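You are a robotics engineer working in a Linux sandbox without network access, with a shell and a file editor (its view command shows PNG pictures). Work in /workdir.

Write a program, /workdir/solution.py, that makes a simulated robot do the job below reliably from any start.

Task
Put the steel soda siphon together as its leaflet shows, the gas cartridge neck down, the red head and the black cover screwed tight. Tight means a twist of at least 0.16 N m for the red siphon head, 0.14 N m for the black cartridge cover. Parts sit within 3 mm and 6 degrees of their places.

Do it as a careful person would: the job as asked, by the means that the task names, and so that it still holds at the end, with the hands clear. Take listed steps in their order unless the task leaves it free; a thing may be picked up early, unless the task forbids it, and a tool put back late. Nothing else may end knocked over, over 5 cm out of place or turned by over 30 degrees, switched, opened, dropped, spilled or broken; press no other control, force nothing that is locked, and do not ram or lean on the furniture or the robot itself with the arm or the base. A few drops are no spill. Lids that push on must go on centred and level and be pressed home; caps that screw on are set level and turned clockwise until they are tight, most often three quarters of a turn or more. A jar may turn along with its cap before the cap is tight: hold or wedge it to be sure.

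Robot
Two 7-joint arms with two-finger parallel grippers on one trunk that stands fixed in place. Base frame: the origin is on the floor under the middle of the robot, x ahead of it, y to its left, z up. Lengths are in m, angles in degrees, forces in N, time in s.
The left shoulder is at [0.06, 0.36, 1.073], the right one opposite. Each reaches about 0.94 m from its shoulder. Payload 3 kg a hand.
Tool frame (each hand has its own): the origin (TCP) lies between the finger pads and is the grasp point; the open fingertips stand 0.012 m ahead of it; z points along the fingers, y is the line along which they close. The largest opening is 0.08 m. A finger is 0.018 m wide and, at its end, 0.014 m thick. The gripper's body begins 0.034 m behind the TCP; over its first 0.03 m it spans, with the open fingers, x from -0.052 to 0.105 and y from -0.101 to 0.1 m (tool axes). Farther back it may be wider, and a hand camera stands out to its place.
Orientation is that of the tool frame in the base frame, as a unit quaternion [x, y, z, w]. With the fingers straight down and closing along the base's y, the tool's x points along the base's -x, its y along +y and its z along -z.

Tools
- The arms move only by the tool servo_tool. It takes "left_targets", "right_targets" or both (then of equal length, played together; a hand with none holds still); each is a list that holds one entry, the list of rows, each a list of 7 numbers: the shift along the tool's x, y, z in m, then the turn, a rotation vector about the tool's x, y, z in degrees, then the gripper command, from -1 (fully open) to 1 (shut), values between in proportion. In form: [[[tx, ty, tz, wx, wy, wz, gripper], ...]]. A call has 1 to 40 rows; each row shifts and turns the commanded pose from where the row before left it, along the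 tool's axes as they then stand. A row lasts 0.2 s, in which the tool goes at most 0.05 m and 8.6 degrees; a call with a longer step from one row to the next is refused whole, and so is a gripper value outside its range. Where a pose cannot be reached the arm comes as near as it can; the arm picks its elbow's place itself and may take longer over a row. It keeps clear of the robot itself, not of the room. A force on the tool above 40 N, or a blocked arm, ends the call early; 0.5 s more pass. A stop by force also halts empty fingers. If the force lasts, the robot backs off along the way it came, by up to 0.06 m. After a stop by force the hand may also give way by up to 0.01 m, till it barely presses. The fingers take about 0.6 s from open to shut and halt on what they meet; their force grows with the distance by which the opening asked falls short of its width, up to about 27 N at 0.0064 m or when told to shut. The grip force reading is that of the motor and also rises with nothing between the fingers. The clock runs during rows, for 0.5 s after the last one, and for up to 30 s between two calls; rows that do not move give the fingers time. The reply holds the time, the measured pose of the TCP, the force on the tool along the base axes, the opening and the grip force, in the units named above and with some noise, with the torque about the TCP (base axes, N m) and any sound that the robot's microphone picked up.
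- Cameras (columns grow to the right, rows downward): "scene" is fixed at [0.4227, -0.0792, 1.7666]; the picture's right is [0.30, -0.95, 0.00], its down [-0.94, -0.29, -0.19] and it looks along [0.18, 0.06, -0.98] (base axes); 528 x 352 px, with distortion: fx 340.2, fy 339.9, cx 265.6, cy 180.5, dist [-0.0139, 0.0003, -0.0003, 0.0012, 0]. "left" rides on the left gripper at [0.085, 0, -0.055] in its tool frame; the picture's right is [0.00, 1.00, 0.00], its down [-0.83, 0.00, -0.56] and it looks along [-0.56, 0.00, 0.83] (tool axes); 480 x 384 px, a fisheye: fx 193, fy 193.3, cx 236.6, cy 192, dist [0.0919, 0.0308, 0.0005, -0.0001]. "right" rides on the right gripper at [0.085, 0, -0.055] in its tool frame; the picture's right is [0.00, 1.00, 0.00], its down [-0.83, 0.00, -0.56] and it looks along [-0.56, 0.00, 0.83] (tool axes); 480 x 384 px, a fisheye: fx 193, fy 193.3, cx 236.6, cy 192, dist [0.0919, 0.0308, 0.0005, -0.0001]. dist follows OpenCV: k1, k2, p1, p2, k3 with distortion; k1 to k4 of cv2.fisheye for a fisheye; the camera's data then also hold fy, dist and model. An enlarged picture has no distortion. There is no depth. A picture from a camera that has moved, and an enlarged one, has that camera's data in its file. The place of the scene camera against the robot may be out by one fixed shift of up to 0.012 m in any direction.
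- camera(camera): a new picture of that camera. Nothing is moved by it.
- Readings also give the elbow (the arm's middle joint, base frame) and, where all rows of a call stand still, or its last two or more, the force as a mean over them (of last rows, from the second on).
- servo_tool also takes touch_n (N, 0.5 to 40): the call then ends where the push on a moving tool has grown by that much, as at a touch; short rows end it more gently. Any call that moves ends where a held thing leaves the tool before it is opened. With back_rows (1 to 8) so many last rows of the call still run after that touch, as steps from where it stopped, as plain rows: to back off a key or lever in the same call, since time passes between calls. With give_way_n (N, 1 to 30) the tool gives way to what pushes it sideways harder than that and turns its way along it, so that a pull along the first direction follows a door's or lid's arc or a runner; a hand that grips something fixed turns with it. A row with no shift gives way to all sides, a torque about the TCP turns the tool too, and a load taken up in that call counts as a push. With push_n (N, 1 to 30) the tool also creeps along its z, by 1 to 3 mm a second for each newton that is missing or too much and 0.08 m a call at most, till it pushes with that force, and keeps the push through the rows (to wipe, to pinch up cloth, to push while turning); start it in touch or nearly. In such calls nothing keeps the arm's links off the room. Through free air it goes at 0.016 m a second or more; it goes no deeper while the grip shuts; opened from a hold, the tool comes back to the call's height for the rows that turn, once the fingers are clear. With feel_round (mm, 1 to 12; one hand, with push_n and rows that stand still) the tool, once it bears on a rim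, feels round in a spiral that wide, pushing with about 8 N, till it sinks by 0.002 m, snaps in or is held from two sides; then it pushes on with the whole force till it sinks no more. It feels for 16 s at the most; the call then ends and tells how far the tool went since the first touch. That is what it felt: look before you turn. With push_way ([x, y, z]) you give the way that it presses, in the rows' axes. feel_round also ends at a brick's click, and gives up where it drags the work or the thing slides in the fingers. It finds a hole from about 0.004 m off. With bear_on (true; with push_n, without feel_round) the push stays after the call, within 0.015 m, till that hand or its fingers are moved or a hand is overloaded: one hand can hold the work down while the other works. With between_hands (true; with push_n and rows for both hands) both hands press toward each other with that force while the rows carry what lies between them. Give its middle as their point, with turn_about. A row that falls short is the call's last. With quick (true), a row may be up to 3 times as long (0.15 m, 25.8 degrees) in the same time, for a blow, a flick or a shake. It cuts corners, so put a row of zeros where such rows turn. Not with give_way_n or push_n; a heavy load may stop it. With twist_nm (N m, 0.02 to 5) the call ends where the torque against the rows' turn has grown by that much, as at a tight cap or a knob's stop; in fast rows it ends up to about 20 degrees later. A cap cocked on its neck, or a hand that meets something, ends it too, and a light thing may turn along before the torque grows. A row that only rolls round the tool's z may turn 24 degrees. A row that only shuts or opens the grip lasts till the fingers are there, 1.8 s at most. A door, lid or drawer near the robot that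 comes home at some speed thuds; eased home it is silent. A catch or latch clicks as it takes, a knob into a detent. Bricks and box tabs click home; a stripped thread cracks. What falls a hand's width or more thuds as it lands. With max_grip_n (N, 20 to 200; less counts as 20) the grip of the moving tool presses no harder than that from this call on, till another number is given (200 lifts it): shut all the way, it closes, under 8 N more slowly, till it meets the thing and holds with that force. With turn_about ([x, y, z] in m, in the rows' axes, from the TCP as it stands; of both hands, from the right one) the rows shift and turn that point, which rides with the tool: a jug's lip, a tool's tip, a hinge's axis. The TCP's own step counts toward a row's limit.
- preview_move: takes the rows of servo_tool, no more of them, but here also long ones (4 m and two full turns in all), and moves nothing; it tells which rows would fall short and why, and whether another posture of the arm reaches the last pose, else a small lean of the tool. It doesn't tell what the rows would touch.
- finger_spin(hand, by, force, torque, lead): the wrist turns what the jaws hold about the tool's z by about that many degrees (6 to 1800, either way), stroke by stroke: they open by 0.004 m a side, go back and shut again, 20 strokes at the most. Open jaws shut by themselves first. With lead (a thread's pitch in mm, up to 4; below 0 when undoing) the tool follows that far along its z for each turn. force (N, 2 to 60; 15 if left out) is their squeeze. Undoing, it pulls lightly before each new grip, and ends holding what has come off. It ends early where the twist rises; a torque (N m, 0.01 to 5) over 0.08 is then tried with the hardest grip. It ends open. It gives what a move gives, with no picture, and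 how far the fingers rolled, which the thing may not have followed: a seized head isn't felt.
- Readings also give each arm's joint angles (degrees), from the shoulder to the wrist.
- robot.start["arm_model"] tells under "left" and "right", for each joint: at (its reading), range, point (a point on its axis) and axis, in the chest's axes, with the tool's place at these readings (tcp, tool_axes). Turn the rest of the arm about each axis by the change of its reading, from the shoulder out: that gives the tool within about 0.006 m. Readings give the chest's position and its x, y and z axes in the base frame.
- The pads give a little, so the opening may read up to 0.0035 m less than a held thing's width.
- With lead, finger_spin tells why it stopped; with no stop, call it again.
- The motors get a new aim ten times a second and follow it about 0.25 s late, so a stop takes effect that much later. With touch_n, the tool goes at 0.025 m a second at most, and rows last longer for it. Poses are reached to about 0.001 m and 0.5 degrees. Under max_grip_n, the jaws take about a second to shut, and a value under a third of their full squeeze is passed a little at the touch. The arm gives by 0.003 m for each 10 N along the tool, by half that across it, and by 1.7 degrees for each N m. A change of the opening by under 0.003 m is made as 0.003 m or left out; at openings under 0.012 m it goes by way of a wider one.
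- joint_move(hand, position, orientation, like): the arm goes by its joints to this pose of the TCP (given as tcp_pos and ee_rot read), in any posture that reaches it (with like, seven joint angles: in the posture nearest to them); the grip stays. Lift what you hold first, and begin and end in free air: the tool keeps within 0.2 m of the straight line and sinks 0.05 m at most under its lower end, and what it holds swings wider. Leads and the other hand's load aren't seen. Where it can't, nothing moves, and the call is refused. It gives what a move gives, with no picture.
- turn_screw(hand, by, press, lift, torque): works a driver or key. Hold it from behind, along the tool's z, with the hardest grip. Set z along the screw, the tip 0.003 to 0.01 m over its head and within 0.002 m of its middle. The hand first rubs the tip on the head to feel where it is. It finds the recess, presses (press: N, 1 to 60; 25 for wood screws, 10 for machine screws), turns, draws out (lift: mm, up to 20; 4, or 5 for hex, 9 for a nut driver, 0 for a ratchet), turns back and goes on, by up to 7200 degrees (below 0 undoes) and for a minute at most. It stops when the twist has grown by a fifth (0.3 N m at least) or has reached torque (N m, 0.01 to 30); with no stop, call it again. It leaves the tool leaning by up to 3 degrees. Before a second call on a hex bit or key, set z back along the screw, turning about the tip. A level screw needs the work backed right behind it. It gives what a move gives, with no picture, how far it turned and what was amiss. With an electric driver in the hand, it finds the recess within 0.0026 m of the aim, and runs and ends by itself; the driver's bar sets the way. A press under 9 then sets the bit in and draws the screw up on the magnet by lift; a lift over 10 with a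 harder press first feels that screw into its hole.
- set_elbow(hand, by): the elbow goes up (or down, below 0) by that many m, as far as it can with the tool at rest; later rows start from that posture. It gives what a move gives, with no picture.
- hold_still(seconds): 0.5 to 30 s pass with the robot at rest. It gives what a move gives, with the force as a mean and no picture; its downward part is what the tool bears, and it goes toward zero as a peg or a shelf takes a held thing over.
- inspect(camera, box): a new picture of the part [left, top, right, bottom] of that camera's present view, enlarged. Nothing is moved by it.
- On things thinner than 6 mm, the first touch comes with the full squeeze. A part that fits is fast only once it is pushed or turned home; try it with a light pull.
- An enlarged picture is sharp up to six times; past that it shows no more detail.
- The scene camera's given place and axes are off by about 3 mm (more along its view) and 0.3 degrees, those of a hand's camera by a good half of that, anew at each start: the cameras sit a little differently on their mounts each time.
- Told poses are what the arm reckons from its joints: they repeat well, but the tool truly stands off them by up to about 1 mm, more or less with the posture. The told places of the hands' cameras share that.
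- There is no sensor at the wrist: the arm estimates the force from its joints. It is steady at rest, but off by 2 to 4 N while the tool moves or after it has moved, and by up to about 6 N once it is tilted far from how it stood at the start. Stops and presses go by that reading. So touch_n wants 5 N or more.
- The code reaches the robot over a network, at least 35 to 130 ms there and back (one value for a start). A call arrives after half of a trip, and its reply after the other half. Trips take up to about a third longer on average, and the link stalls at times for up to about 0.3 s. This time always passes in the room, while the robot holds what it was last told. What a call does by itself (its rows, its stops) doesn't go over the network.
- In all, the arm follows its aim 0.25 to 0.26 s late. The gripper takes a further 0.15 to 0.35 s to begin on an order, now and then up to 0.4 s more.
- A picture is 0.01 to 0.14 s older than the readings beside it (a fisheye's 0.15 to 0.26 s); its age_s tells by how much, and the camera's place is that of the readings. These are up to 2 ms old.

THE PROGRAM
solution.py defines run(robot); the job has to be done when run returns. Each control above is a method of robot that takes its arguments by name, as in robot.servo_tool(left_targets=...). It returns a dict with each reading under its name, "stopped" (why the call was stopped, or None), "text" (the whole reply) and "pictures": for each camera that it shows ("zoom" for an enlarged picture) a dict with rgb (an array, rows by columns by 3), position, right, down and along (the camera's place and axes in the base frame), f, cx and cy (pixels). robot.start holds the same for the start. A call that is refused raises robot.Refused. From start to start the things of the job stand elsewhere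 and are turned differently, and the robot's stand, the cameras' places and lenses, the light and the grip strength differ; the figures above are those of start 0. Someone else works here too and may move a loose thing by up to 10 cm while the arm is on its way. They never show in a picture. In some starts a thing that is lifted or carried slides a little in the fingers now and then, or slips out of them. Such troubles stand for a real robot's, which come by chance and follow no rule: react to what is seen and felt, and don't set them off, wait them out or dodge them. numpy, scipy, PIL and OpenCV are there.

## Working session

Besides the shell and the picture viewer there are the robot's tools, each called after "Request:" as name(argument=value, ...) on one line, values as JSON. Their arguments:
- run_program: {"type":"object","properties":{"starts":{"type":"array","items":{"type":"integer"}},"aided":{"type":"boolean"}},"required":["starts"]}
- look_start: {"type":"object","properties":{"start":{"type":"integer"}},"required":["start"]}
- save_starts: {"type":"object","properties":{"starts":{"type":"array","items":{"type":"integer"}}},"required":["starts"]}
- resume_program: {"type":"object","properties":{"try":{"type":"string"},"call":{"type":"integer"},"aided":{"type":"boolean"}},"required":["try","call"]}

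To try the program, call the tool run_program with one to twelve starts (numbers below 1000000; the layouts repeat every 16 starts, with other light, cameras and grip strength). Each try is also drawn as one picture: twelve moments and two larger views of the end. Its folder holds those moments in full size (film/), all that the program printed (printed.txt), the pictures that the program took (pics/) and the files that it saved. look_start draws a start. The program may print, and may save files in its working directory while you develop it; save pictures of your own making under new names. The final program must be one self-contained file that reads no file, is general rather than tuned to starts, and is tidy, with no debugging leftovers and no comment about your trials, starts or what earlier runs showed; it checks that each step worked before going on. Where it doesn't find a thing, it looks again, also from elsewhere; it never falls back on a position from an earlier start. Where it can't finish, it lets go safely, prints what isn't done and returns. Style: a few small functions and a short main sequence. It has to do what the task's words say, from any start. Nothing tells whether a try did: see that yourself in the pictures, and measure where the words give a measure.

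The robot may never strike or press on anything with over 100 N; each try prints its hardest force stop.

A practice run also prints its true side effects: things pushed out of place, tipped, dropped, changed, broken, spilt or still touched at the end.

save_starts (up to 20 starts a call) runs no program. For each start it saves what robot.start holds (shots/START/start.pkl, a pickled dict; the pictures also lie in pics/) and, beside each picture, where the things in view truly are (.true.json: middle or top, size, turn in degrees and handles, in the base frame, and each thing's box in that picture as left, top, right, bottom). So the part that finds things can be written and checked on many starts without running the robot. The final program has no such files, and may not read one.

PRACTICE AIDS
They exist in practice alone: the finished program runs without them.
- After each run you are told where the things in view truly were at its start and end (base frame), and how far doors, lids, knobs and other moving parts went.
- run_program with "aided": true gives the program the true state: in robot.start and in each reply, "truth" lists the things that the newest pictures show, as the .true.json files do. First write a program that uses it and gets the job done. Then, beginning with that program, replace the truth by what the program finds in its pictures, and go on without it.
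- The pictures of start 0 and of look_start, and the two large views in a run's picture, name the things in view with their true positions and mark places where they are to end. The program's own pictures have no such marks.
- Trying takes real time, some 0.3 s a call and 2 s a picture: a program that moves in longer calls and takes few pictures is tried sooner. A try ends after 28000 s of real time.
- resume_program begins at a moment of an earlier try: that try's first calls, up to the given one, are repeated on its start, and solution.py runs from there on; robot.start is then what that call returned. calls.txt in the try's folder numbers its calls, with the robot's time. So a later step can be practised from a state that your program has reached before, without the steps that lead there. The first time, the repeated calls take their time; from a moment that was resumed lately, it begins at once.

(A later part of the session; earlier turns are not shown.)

View /workdir/dev/a.png

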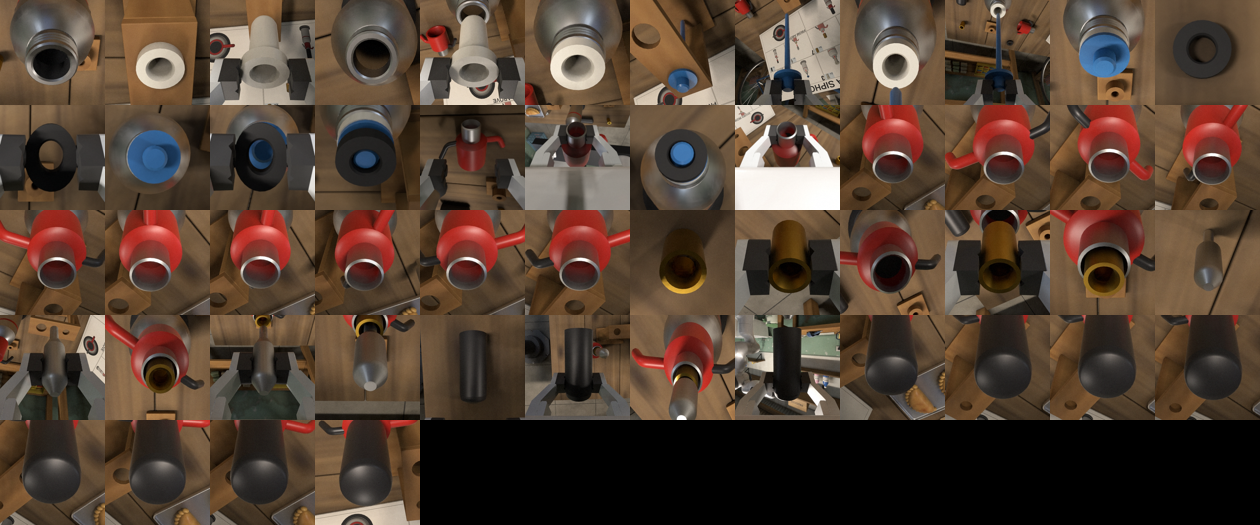

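View /workdir/runs/079_start143/film.png

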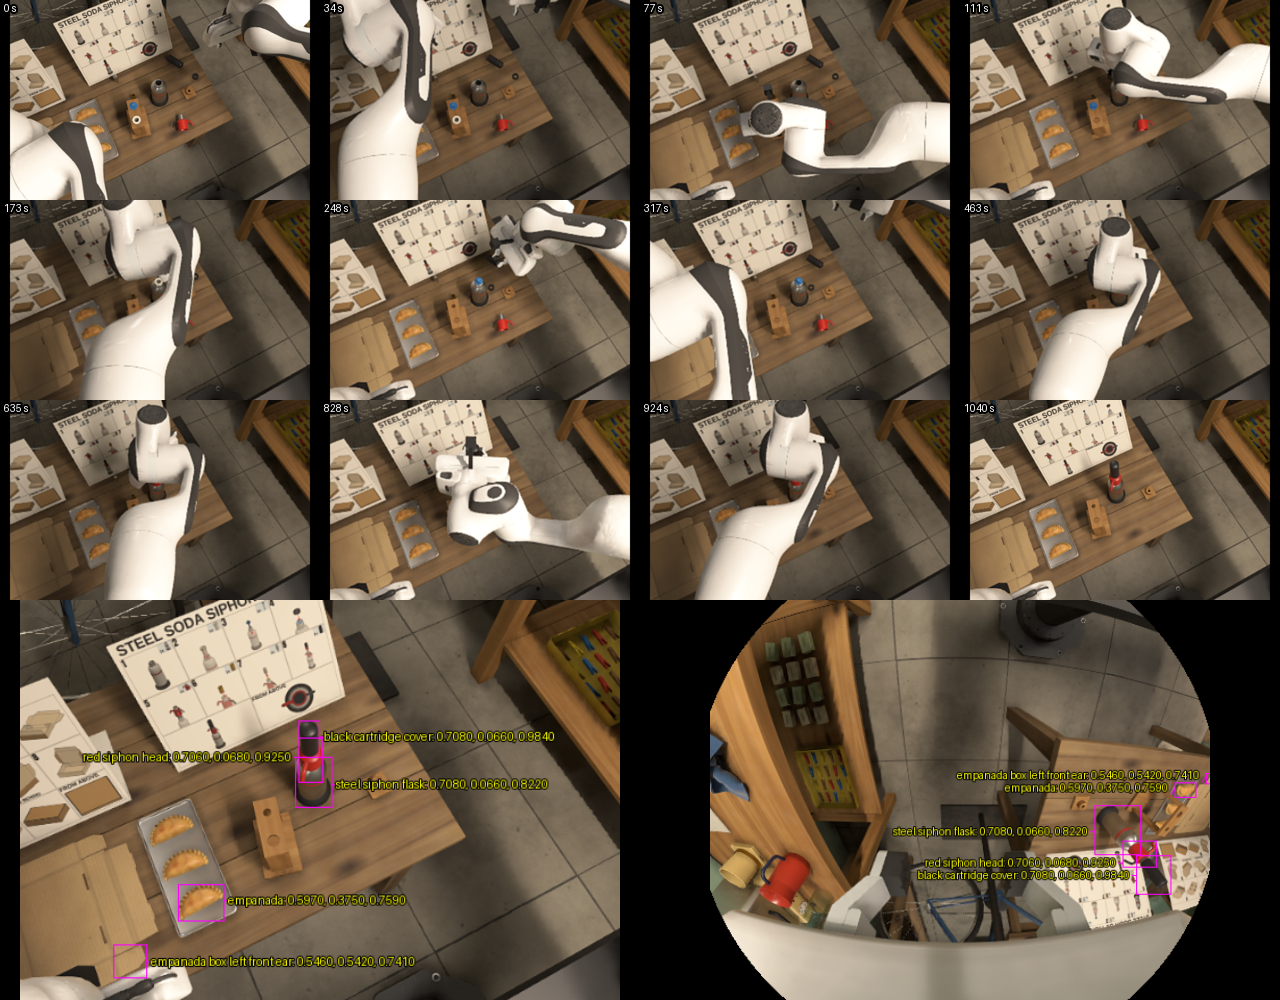

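Request:
run_program(starts=[145,146,147,148,149,150])

```text
start 145: the program ran to its end; ended at 1090 s after 644 calls; force stops 0; side effects: none; picture: runs/080_start145/film.png
truly, at the start (base frame, m): steel siphon flask middle [0.741, 0.052, 0.822], turned -168.0 degrees; white level sleeve middle [0.758, 0.164, 0.864], turned -95.0 degrees; blue riser tube middle [0.814, 0.159, 0.824], turned -95.0 degrees; siphon gasket middle [0.743, 0.256, 0.744], turned 14.0 degrees; brass gas valve middle [0.631, -0.097, 0.756], turned 44.0 degrees; gas cartridge middle [0.886, 0.183, 0.773], turned 83.0 degrees; red siphon head middle [0.624, 0.079, 0.772], turned -74.0 degrees; black cartridge cover middle [0.878, 0.05, 0.756], turned 33.0 degrees; tube holder middle [0.786, 0.161, 0.81], turned -95.0 degrees; empanada middle [0.697, 0.375, 0.759], turned -86.0 degrees; cartridge holder middle [0.755, -0.065, 0.753], turned -90.0 degrees; empanada middle [0.78, 0.375, 0.759], turned -93.0 degrees; baking tray middle [0.775, 0.375, 0.745], turned -90.0 degrees; empanada middle [0.863, 0.375, 0.759], turned -88.0 degrees
truly, at the end (base frame, m): steel siphon flask middle [0.656, 0.186, 0.822], turned 166.0 degrees; brass gas valve middle [0.656, 0.186, 0.951], turned 4.0 degrees; gas cartridge middle [0.656, 0.185, 0.98], turned 28.0 degrees; red siphon head middle [0.657, 0.189, 0.925], turned -111.0 degrees; black cartridge cover middle [0.656, 0.186, 0.984], turned -149.0 degrees
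truly, parts that move: empanada box inner wall turns from 90 (shut) to 0 (open) degrees: 0 at the start, 0 to 0 on the way, 0 at the end; empanada box wall top turns from 90 (shut) to 0 (open) degrees: -0 at the start, -0 to -0 on the way, -0 at the end; empanada box front wall turns from 90 (shut) to 0 (open) degrees: -0 at the start, -0 to -0 on the way, -0 at the end; empanada box left front ear turns from 90 (shut) to 0 (open) degrees: -0 at the start, -0 to -0 on the way, -0 at the end
Trouble: stopped in row 20 (left hand): the held thing left the tool; the commanded pose is now the measured one

start 146: the program ran to its end; ended at 1359 s after 895 calls; force stops 0; side effects: none; picture: runs/080_start146/film.png
truly, at the start (base frame, m): steel siphon flask middle [0.715, 0.042, 0.822], turned -87.0 degrees; white level sleeve middle [0.747, 0.194, 0.864], turned -105.0 degrees; blue riser tube middle [0.801, 0.179, 0.824], turned -105.0 degrees; siphon gasket middle [0.798, 0.075, 0.744], turned 173.0 degrees; brass gas valve middle [0.603, 0.257, 0.756], turned 75.0 degrees; gas cartridge middle [0.854, 0.07, 0.773], turned 26.0 degrees; red siphon head middle [0.605, 0.128, 0.76], turned -144.0 degrees; black cartridge cover middle [0.803, -0.068, 0.756], turned 179.0 degrees; empanada middle [0.647, 0.375, 0.759], turned -86.0 degrees; empanada middle [0.73, 0.375, 0.759], turned -93.0 degrees; tube holder middle [0.774, 0.187, 0.81], turned -105.0 degrees; baking tray middle [0.725, 0.375, 0.745], turned -90.0 degrees; cartridge holder middle [0.705, -0.065, 0.753], turned -90.0 degrees; empanada box left front ear middle [0.596, 0.542, 0.741], turned to -0.0 degrees (shut 90.0, open 0.0); empanada box inner wall middle [0.725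, 0.493, 0.741], turned to 0.0 degrees (shut 90.0, open 0.0); empanada middle [0.813, 0.375, 0.759], turned -88.0 degrees
truly, at the end (base frame, m): steel siphon flask middle [0.722, 0.089, 0.822], turned 140.0 degrees; white level sleeve middle [0.722, 0.088, 0.889], turned 101.0 degrees; blue riser tube middle [0.723, 0.088, 0.858], turned 110.0 degrees; siphon gasket middle [0.722, 0.088, 0.92], turned 46.0 degrees; brass gas valve middle [0.723, 0.089, 0.951], turned -18.0 degrees; gas cartridge middle [0.723, 0.088, 0.98], turned 17.0 degrees; red siphon head middle [0.722, 0.086, 0.925], turned 80.0 degrees; black cartridge cover middle [0.722, 0.089, 0.984], turned -123.0 degrees; empanada box left front ear middle [0.596, 0.542, 0.741], turned to -0.0 degrees (shut 90.0, open 0.0); empanada middle [0.647, 0.375, 0.759], turned -86.0 degrees
truly, parts that move: empanada box left front ear turns from 90 (shut) to 0 (open) degrees: -0 at the start, -0 to -0 on the way, -0 at the end; empanada box inner wall turns from 90 (shut) to 0 (open) degrees: 0 at the start, 0 to 0 on the way, 0 at the end; empanada box wall top turns from 90 (shut) to 0 (open) degrees: -0 at the start, -0 to -0 on the way, -0 at the end
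Trouble: the fingers did not close on the gasket
Trouble: the gasket stands 10 mm too high

start 147: the program ran to its end; ended at 980 s after 592 calls; force stops 0; side effects: none; picture: runs/080_start147/film.png
truly, at the start (base frame, m): steel siphon flask middle [0.677, 0.096, 0.822], turned 23.0 degrees; white level sleeve middle [0.733, 0.208, 0.864], turned -89.0 degrees; blue riser tube middle [0.789, 0.209, 0.824], turned -89.0 degrees; siphon gasket middle [0.751, -0.095, 0.744], turned -176.0 degrees; brass gas valve middle [0.811, 0.074, 0.756], turned 162.0 degrees; gas cartridge middle [0.783, 0.025, 0.773], turned 71.0 degrees; red siphon head middle [0.547, 0.13, 0.76], turned -171.0 degrees; black cartridge cover middle [0.605, 0.236, 0.756], turned 65.0 degrees; cartridge holder middle [0.655, -0.015, 0.753], turned -90.0 degrees; empanada middle [0.597, 0.425, 0.759], turned -86.0 degrees; tube holder middle [0.761, 0.208, 0.81], turned -89.0 degrees; empanada middle [0.68, 0.425, 0.759], turned -93.0 degrees; baking tray middle [0.675, 0.425, 0.745], turned -90.0 degrees; empanada middle [0.763, 0.425, 0.759], turned -88.0 degrees
truly, at the end (base frame, m): steel siphon flask middle [0.716, 0.094, 0.822], turned 118.0 degrees; white level sleeve middle [0.717, 0.094, 0.889], turned -12.0 degrees; blue riser tube middle [0.717, 0.094, 0.858], turned -25.0 degrees; siphon gasket middle [0.717, 0.094, 0.92], turned -49.0 degrees; brass gas valve middle [0.717, 0.094, 0.951], turned 66.0 degrees; gas cartridge middle [0.717, 0.094, 0.98], turned 45.0 degrees; red siphon head middle [0.716, 0.097, 0.925], turned -83.0 degrees; black cartridge cover middle [0.716, 0.094, 0.984], turned -176.0 degrees; empanada middle [0.597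, 0.425, 0.759], turned -86.0 degrees; empanada box left front ear middle [0.546, 0.592, 0.741], turned to -0.0 degrees (shut 90.0, open 0.0)
truly, parts that move: empanada box inner wall turns from 90 (shut) to 0 (open) degrees: 0 at the start, 0 to 0 on the way, 0 at the end; empanada box left front ear turns from 90 (shut) to 0 (open) degrees: -0 at the start, -0 to -0 on the way, -0 at the end; empanada box wall top turns from 90 (shut) to 0 (open) degrees: -0 at the start, -0 to -0 on the way, -0 at the end; empanada box front wall turns from 90 (shut) to 0 (open) degrees: -0 at the start, -0 to -0 on the way, -0 at the end

start 148: the program ran to its end; ended at 1153 s after 672 calls; force stops 0; side effects: none; picture: runs/080_start148/film.png
truly, at the start (base frame, m): steel siphon flask middle [0.758, -0.093, 0.822], turned -93.0 degrees; white level sleeve middle [0.69, 0.036, 0.864], turned -61.0 degrees; blue riser tube middle [0.739, 0.062, 0.824], turned -61.0 degrees; siphon gasket middle [0.568, 0.03, 0.744], turned 82.0 degrees; brass gas valve middle [0.872, 0.007, 0.756], turned -16.0 degrees; gas cartridge middle [0.561, -0.055, 0.773], turned 160.0 degrees; red siphon head middle [0.609, -0.143, 0.76], turned -93.0 degrees; black cartridge cover middle [0.797, -0.175, 0.756], turned 177.0 degrees; empanada middle [0.647, 0.225, 0.759], turned -86.0 degrees; empanada middle [0.73, 0.225, 0.759], turned -93.0 degrees; baking tray middle [0.725, 0.225, 0.745], turned -90.0 degrees; empanada box inner wall middle [0.725, 0.343, 0.741], turned to 0.0 degrees (shut 90.0, open 0.0); empanada box left front ear middle [0.596, 0.392, 0.741], turned to -0.0 degrees (shut 90.0, open 0.0); empanada box wall top middle [0.725, 0.368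, 0.741], turned to -0.0 degrees (shut 90.0, open 0.0); empanada box front wall middle [0.725, 0.394, 0.741], turned to -0.0 degrees (shut 90.0, open 0.0); empanada middle [0.813, 0.225, 0.759], turned -88.0 degrees
truly, at the end (base frame, m): steel siphon flask middle [0.757, -0.052, 0.822], turned 172.0 degrees; brass gas valve middle [0.758, -0.052, 0.951], turned -55.0 degrees; gas cartridge middle [0.759, -0.051, 0.98], turned 126.0 degrees; red siphon head middle [0.755, -0.053, 0.925], turned 32.0 degrees; black cartridge cover middle [0.757, -0.052, 0.984], turned -93.0 degrees; empanada box left front ear middle [0.596, 0.392, 0.741], turned to -0.0 degrees (shut 90.0, open 0.0); empanada box left side middle [0.596, 0.493, 0.741], turned to 0.0 degrees (shut 90.0, open 0.0)
truly, parts that move: empanada box inner wall turns from 90 (shut) to 0 (open) degrees: 0 at the start, 0 to 0 on the way, 0 at the end; empanada box left front ear turns from 90 (shut) to 0 (open) degrees: -0 at the start, -0 to -0 on the way, -0 at the end; empanada box wall top turns from 90 (shut) to 0 (open) degrees: -0 at the start, -0 to -0 on the way, -0 at the end; empanada box front wall turns from 90 (shut) to 0 (open) degrees: -0 at the start, -0 to -0 on the way, -0 at the end; empanada box left side turns from 90 (shut) to 0 (open) degrees: 0 at the start, 0 to 0 on the way, 0 at the end; empanada box right front ear turns from 90 (shut) to 0 (open) degrees: -0 at the start, -0 to -0 on the way, -0 at the end
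Trouble: stopped in row 1 (left hand): the held thing left the tool; the commanded pose is now the measured one

start 149: the program ran to its end; ended at 1145 s after 673 calls; force stops 0; side effects: none; picture: runs/080_start149/film.png
truly, at the start (base frame, m): steel siphon flask middle [0.745, 0.031, 0.822], turned -160.0 degrees; white level sleeve middle [0.777, 0.173, 0.864], turned -77.0 degrees; blue riser tube middle [0.831, 0.186, 0.824], turned -77.0 degrees; siphon gasket middle [0.771, -0.084, 0.744], turned 113.0 degrees; brass gas valve middle [0.723, -0.128, 0.756], turned -162.0 degrees; gas cartridge middle [0.81, -0.149, 0.773], turned -111.0 degrees; red siphon head middle [0.664, 0.147, 0.76], turned 174.0 degrees; black cartridge cover middle [0.839, 0.017, 0.756], turned -95.0 degrees; empanada middle [0.647, 0.375, 0.759], turned -86.0 degrees; cartridge holder middle [0.705, -0.065, 0.753], turned -90.0 degrees; empanada middle [0.73, 0.375, 0.759], turned -93.0 degrees; baking tray middle [0.725, 0.375, 0.745], turned -90.0 degrees; tube holder middle [0.804, 0.179, 0.81], turned -77.0 degrees; empanada middle [0.813, 0.375, 0.759], turned -88.0 degrees; empanada box inner wall middle [0.725, 0.493, 0.741], turned to 0.0 degrees (shut 90.0, open 0.0); empanada box left front ear middle [0.596, 0.542, 0.741], turned to -0.0 degrees (shut 90.0, open 0.0)
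truly, at the end (base frame, m): steel siphon flask middle [0.696, 0.085, 0.822], turned 73.0 degrees; brass gas valve middle [0.697, 0.085, 0.951], turned -178.0 degrees; gas cartridge middle [0.697, 0.085, 0.98], turned -111.0 degrees; red siphon head middle [0.697, 0.087, 0.925], turned -109.0 degrees; black cartridge cover middle [0.696, 0.085, 0.984], turned 103.0 degrees; empanada box left front ear middle [0.596, 0.542, 0.741], turned to -0.0 degrees (shut 90.0, open 0.0); empanada middle [0.647, 0.375, 0.759], turned -86.0 degrees
truly, parts that move: empanada box inner wall turns from 90 (shut) to 0 (open) degrees: 0 at the start, 0 to 0 on the way, 0 at the end; empanada box left front ear turns from 90 (shut) to 0 (open) degrees: -0 at the start, -0 to -0 on the way, -0 at the end; empanada box wall top turns from 90 (shut) to 0 (open) degrees: -0 at the start, -0 to -0 on the way, -0 at the end
Trouble: stopped in row 16 (right hand): the held thing left the tool; the commanded pose is now the measured one

start 150: the program ran to its end; ended at 1210 s after 743 calls; force stops 0; side effects: none; picture: runs/080_start150/film.png
truly, at the start (base frame, m): steel siphon flask middle [0.58, 0.02, 0.822], turned -88.0 degrees; white level sleeve middle [0.715, 0.217, 0.864], turned -106.0 degrees; blue riser tube middle [0.769, 0.202, 0.824], turned -106.0 degrees; siphon gasket middle [0.724, 0.066, 0.744], turned -24.0 degrees; brass gas valve middle [0.709, -0.065, 0.756], turned -19.0 degrees; gas cartridge middle [0.663, 0.075, 0.773], turned 44.0 degrees; red siphon head middle [0.594, 0.141, 0.76], turned -82.0 degrees; black cartridge cover middle [0.601, 0.242, 0.756], turned 12.0 degrees; cartridge holder middle [0.655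, -0.065, 0.753], turned -90.0 degrees; empanada middle [0.597, 0.375, 0.759], turned -86.0 degrees; tube holder middle [0.742, 0.209, 0.81], turned -106.0 degrees; empanada middle [0.68, 0.375, 0.759], turned -93.0 degrees; baking tray middle [0.675, 0.375, 0.745], turned -90.0 degrees
truly, at the end (base frame, m): steel siphon flask middle [0.754, 0.101, 0.822], turned 165.0 degrees; brass gas valve middle [0.754, 0.101, 0.951], turned -123.0 degrees; gas cartridge middle [0.755, 0.101, 0.98], turned -9.0 degrees; red siphon head middle [0.756, 0.099, 0.925], turned 139.0 degrees; black cartridge cover middle [0.754, 0.101, 0.984], turned -172.0 degrees; empanada middle [0.597, 0.375, 0.759], turned -86.0 degrees; empanada box left front ear middle [0.546, 0.542, 0.741], turned to -0.0 degrees (shut 90.0, open 0.0)
truly, parts that move: empanada box inner wall turns from 90 (shut) to 0 (open) degrees: 0 at the start, 0 to 0 on the way, 0 at the end; empanada box left front ear turns from 90 (shut) to 0 (open) degrees: -0 at the start, -0 to -0 on the way, -0 at the end; empanada box wall top turns from 90 (shut) to 0 (open) degrees: -0 at the start, -0 to -0 on the way, -0 at the end; empanada box front wall turns from 90 (shut) to 0 (open) degrees: -0 at the start, -0 to -0 on the way, -0 at the end
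Trouble: the fingers did not close on the gasket
Trouble: stopped in row 12 (right hand): the held thing left the tool; the commanded pose is now the measured one
```

```bash
cd /workdir && cmp solution.py dev/final_079.py && echo same && wc -l solution.py && python3 -m py_compile solution.py && echo compiles && cat dev/chk.py && ls -d */ && ls tries 2>/dev/null | tail -15
```

```text
same
1541 solution.py
compiles
# montage of the zooms taken before each press/screw (top of the siphon), to see that every part went in
import sys,glob,os
from PIL import Image
fs=sorted(glob.glob(f'/workdir/runs/{sys.argv[1]}/pics/*_zoom.png'),key=lambda f:int(os.path.basename(f).split('_')[0]))
fs=fs[int(sys.argv[2]):]; n=12; s=105
im=Image.new('RGB',(n*s,-(-len(fs)//n)*s))
for k,f in enumerate(fs): im.paste(Image.open(f).convert('RGB').resize((s,s)),(k%n*s,k//n*s))
im.save('/workdir/dev/a.png')
__pycache__/
dev/
pics/
runs/
shots/
src/
src_043/
src_045/
src_054/
src_057/
src_061/
src_064/
src_065/
src_077/
src_079/
src_old1/
src_old2/
start0/
```

```bash
cd /workdir && grep -n -i -E "truth|open\(|pickle|imwrite|\.save\(|DEV|debug|start [0-9]|trial|earlier run" solution.py | head -20; sed -n 1,60p solution.py
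```

```text
"""Puts the steel soda siphon together in the order of its leaflet."""
import functools
import itertools
from collections import namedtuple

import cv2
import numpy as np
from scipy import ndimage
from scipy.spatial.transform import Rotation

X, Y, UP = np.eye(3)
TABLE = 0.74


class Trouble(Exception):
    """A step that did not work."""


# ---------------------------------------------------------------- geometry

def unit(v):
    return v / np.maximum(np.linalg.norm(v, axis=-1, keepdims=True), 1e-12)


def heading(degrees):
    return turn(UP, degrees)[:3, 0]


def angle(a, b):
    return np.degrees(np.arccos(np.clip(unit(a) @ unit(b), -1, 1)))


def length(line):
    return np.linalg.norm(np.diff(line, axis=0), axis=1).sum()


def shift(*xyz):
    pose = np.eye(4)
    pose[:3, 3] = np.ravel(xyz)
    return pose


def turn(axis, degrees):
    pose = np.eye(4)
    pose[:3, :3] = Rotation.from_rotvec(degrees * np.asarray(axis), degrees=True).as_matrix()
    return pose


def spins(step):
    return np.array([turn(UP, degrees) for degrees in range(0, 360, step)])


def frame(origin, z, x=(0.8, 0.5, 0.3)):
    """The pose at origin with this z axis and its x axis as near to x as can be."""
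    pose = shift(origin)
    y = unit(np.cross(z, x))
    pose[:3, :3] = np.column_stack([np.cross(y, unit(z)), y, unit(z)])
    return pose
```

```bash
cd /workdir && ls runs | tail -14 && ls runs/080_start150/pics/*_zoom.png | wc -l && cat runs/080_start150/printed.txt && python3 dev/chk.py 080_start150 18
```

```text
077_start138
078_start137
079_start139
079_start140
079_start141
079_start142
079_start143
079_start144
080_start145
080_start146
080_start147
080_start148
080_start149
080_start150
109
Trouble: the fingers did not close on the gasket
Trouble: stopped in row 12 (right hand): the held thing left the tool; the commanded pose is now the measured one
```

View /workdir/dev/a.png

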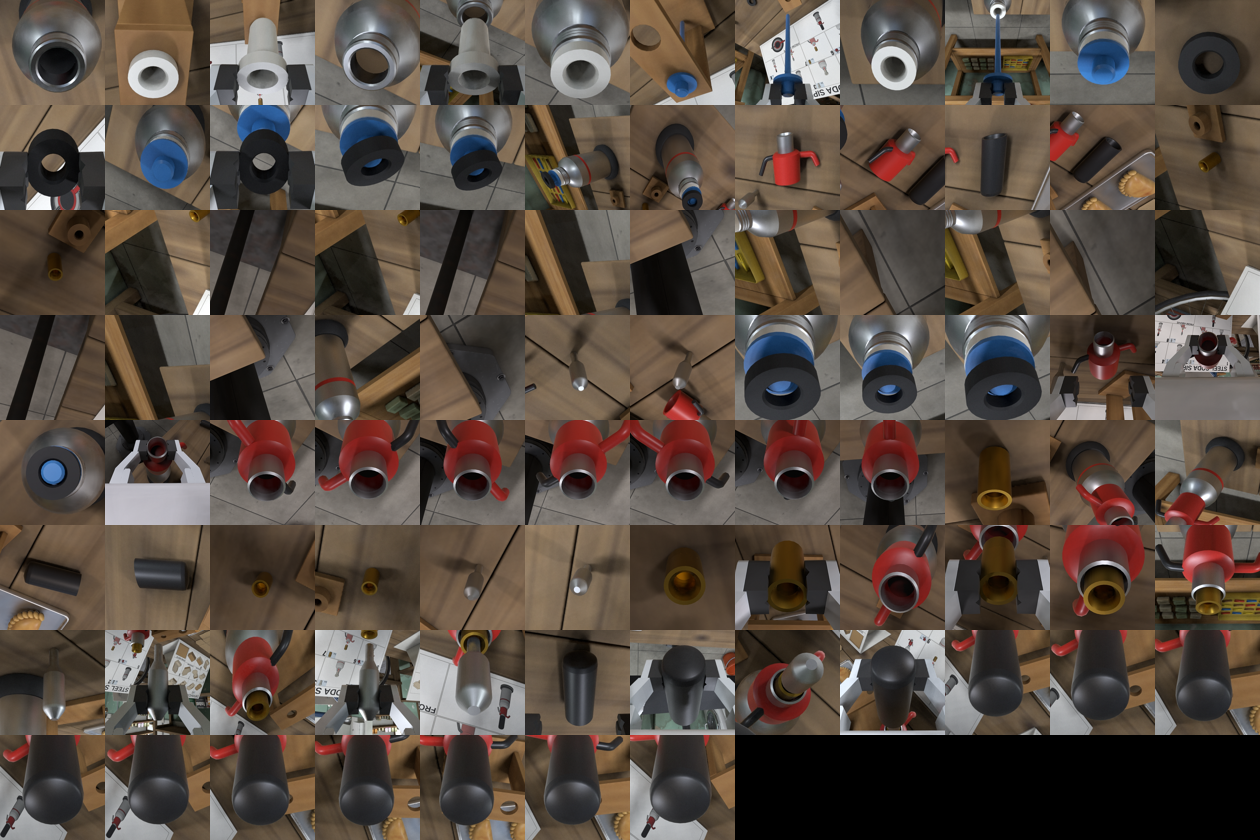

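```bash
cd /workdir && for r in 079_start140 079_start142 079_start143 080_start145 080_start148 080_start149; do python3 dev/chk.py $r 14; cp dev/a.png dev/chk_$r.png; echo "== $r"; cat runs/$r/printed.txt; done
```

```text
== 079_start140
Trouble: stopped in row 1 (left hand): the held thing left the tool; the commanded pose is now the measured one
== 079_start142
== 079_start143
Trouble: stopped in row 17 (right hand): the held thing left the tool; the commanded pose is now the measured one
== 080_start145
Trouble: stopped in row 20 (left hand): the held thing left the tool; the commanded pose is now the measured one
== 080_start148
Trouble: stopped in row 1 (left hand): the held thing left the tool; the commanded pose is now the measured one
== 080_start149
Trouble: stopped in row 16 (right hand): the held thing left the tool; the commanded pose is now the measured one
```

View /workdir/dev/chk_079_start140.png

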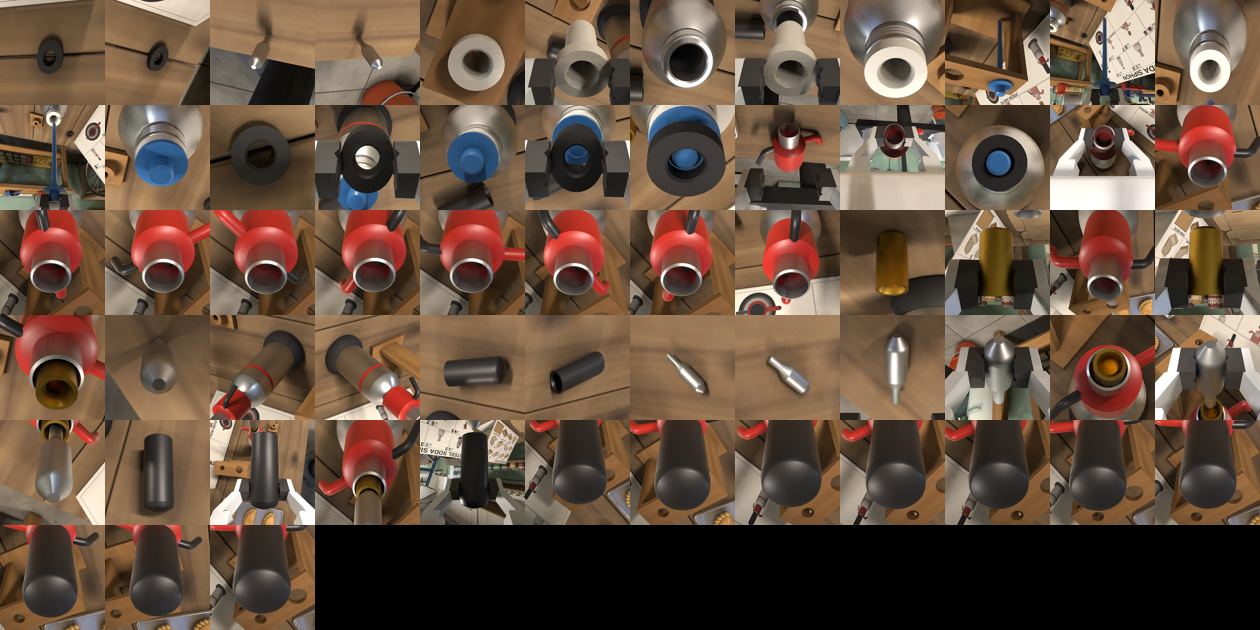

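View /workdir/dev/chk_079_start142.png

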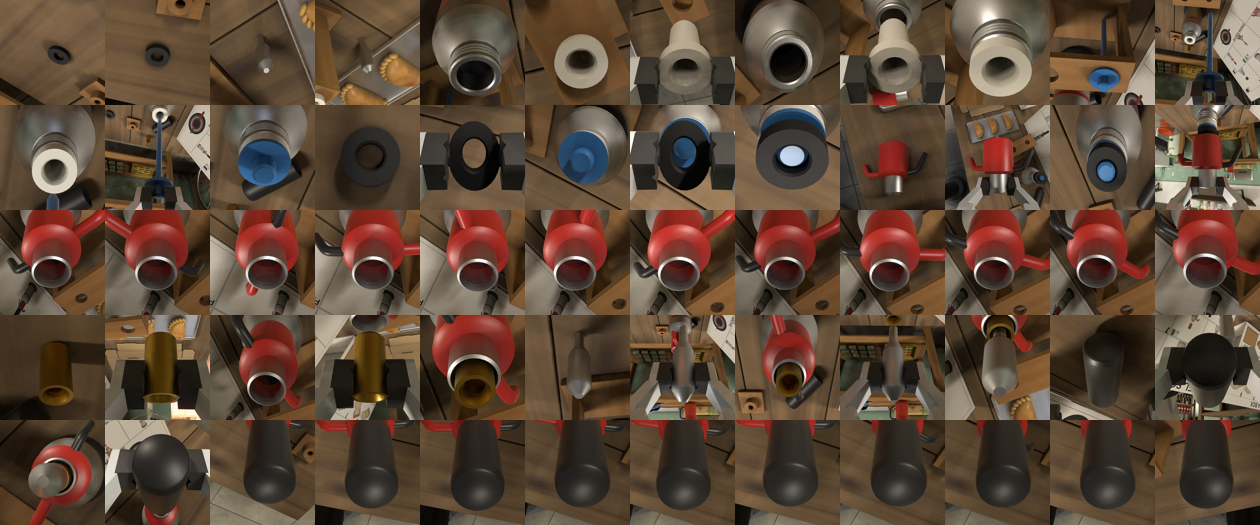

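View /workdir/dev/chk_079_start143.png

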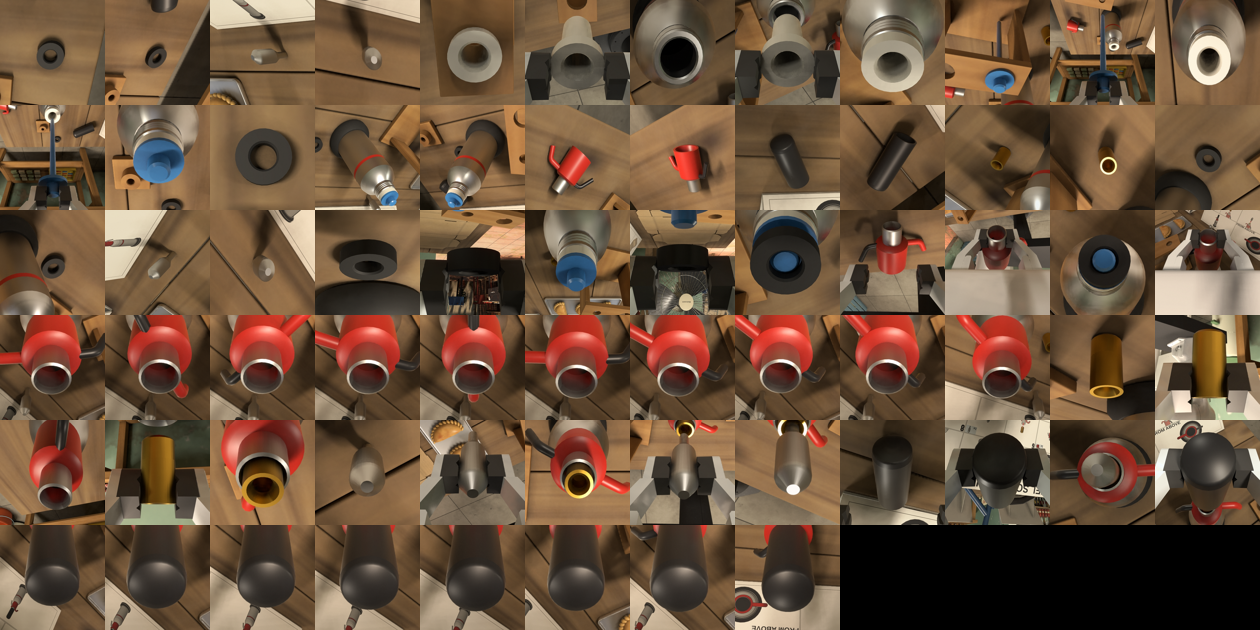

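View /workdir/dev/chk_080_start145.png

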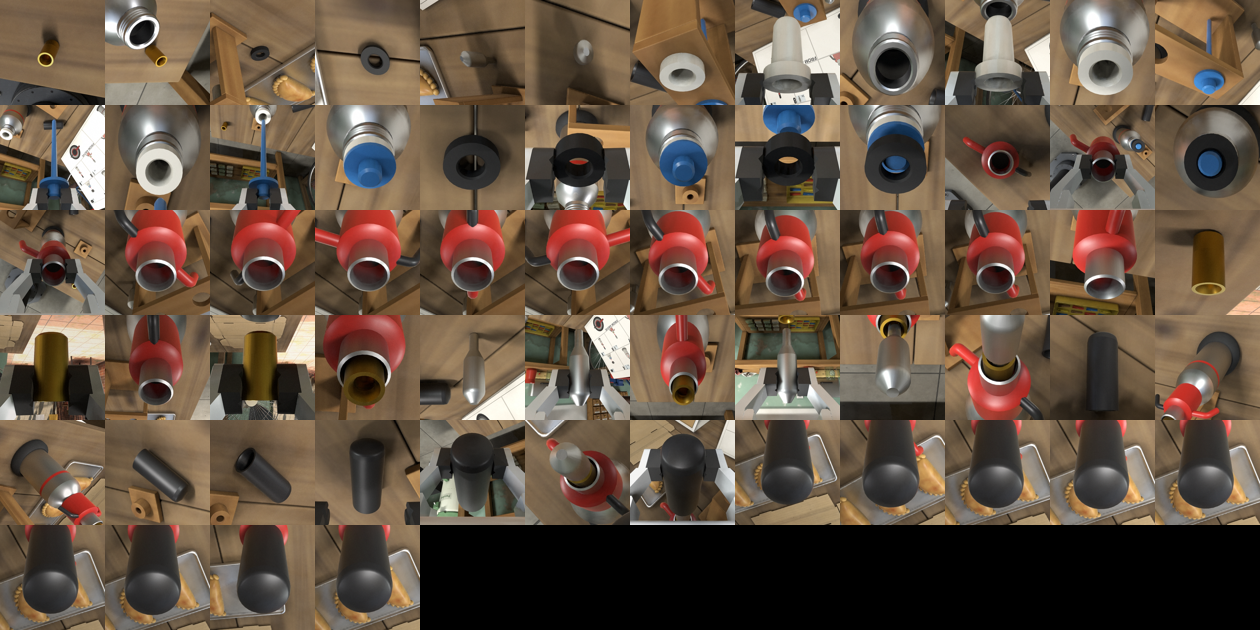

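View /workdir/dev/chk_080_start148.png

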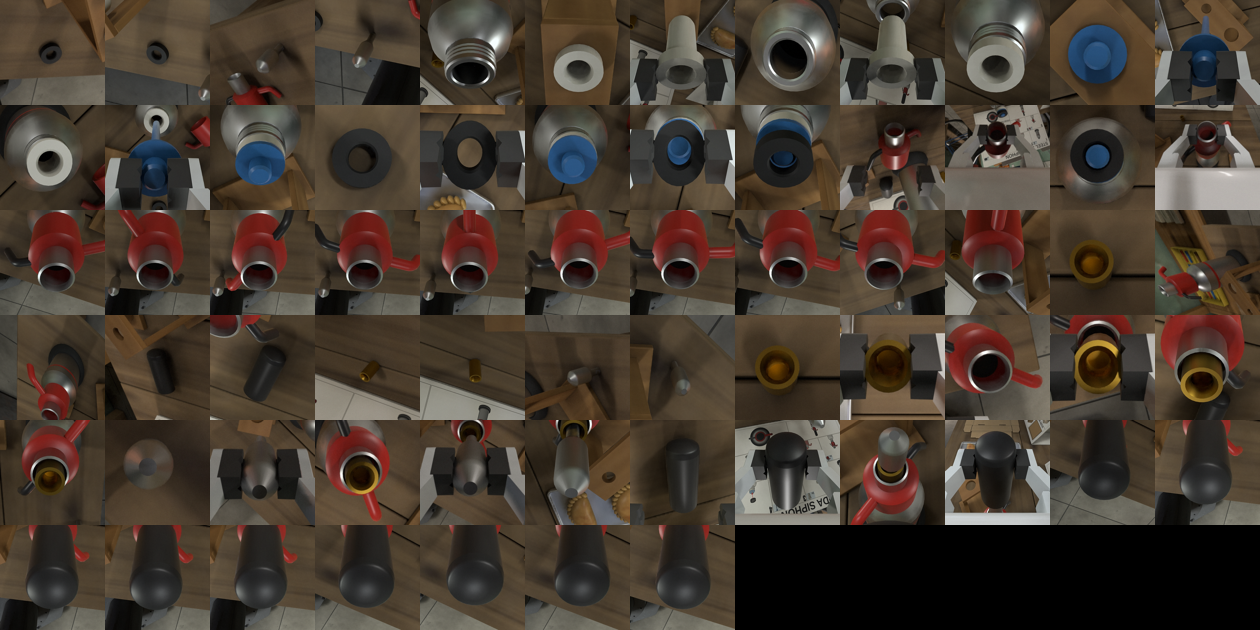

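View /workdir/dev/chk_080_start149.png

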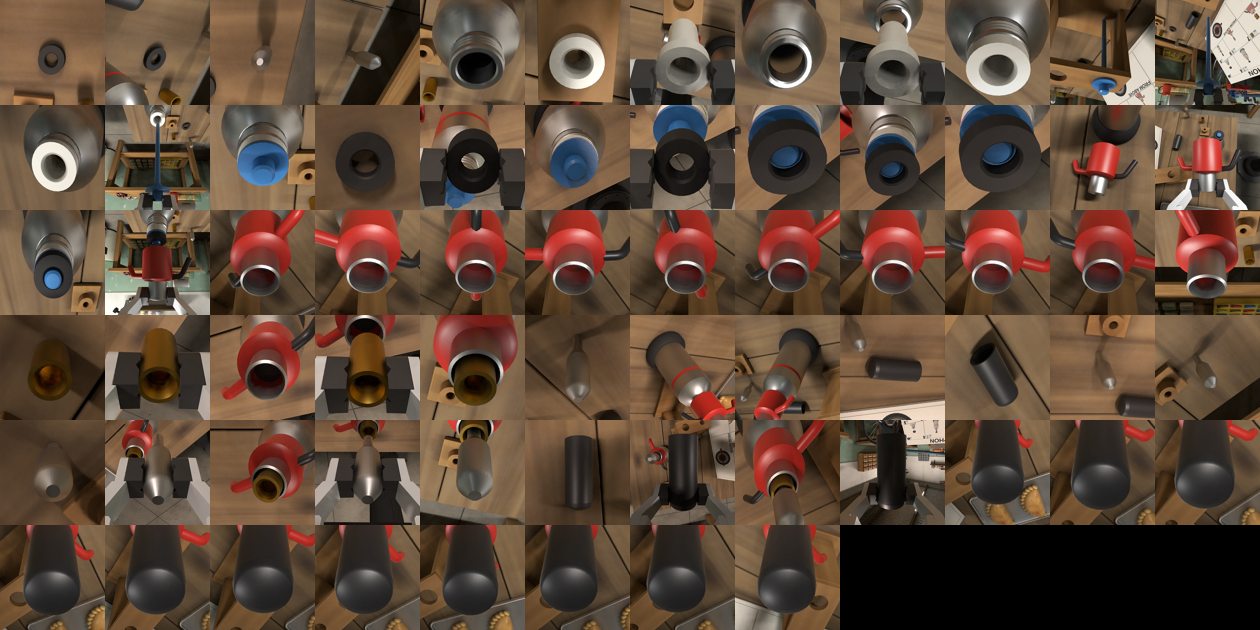

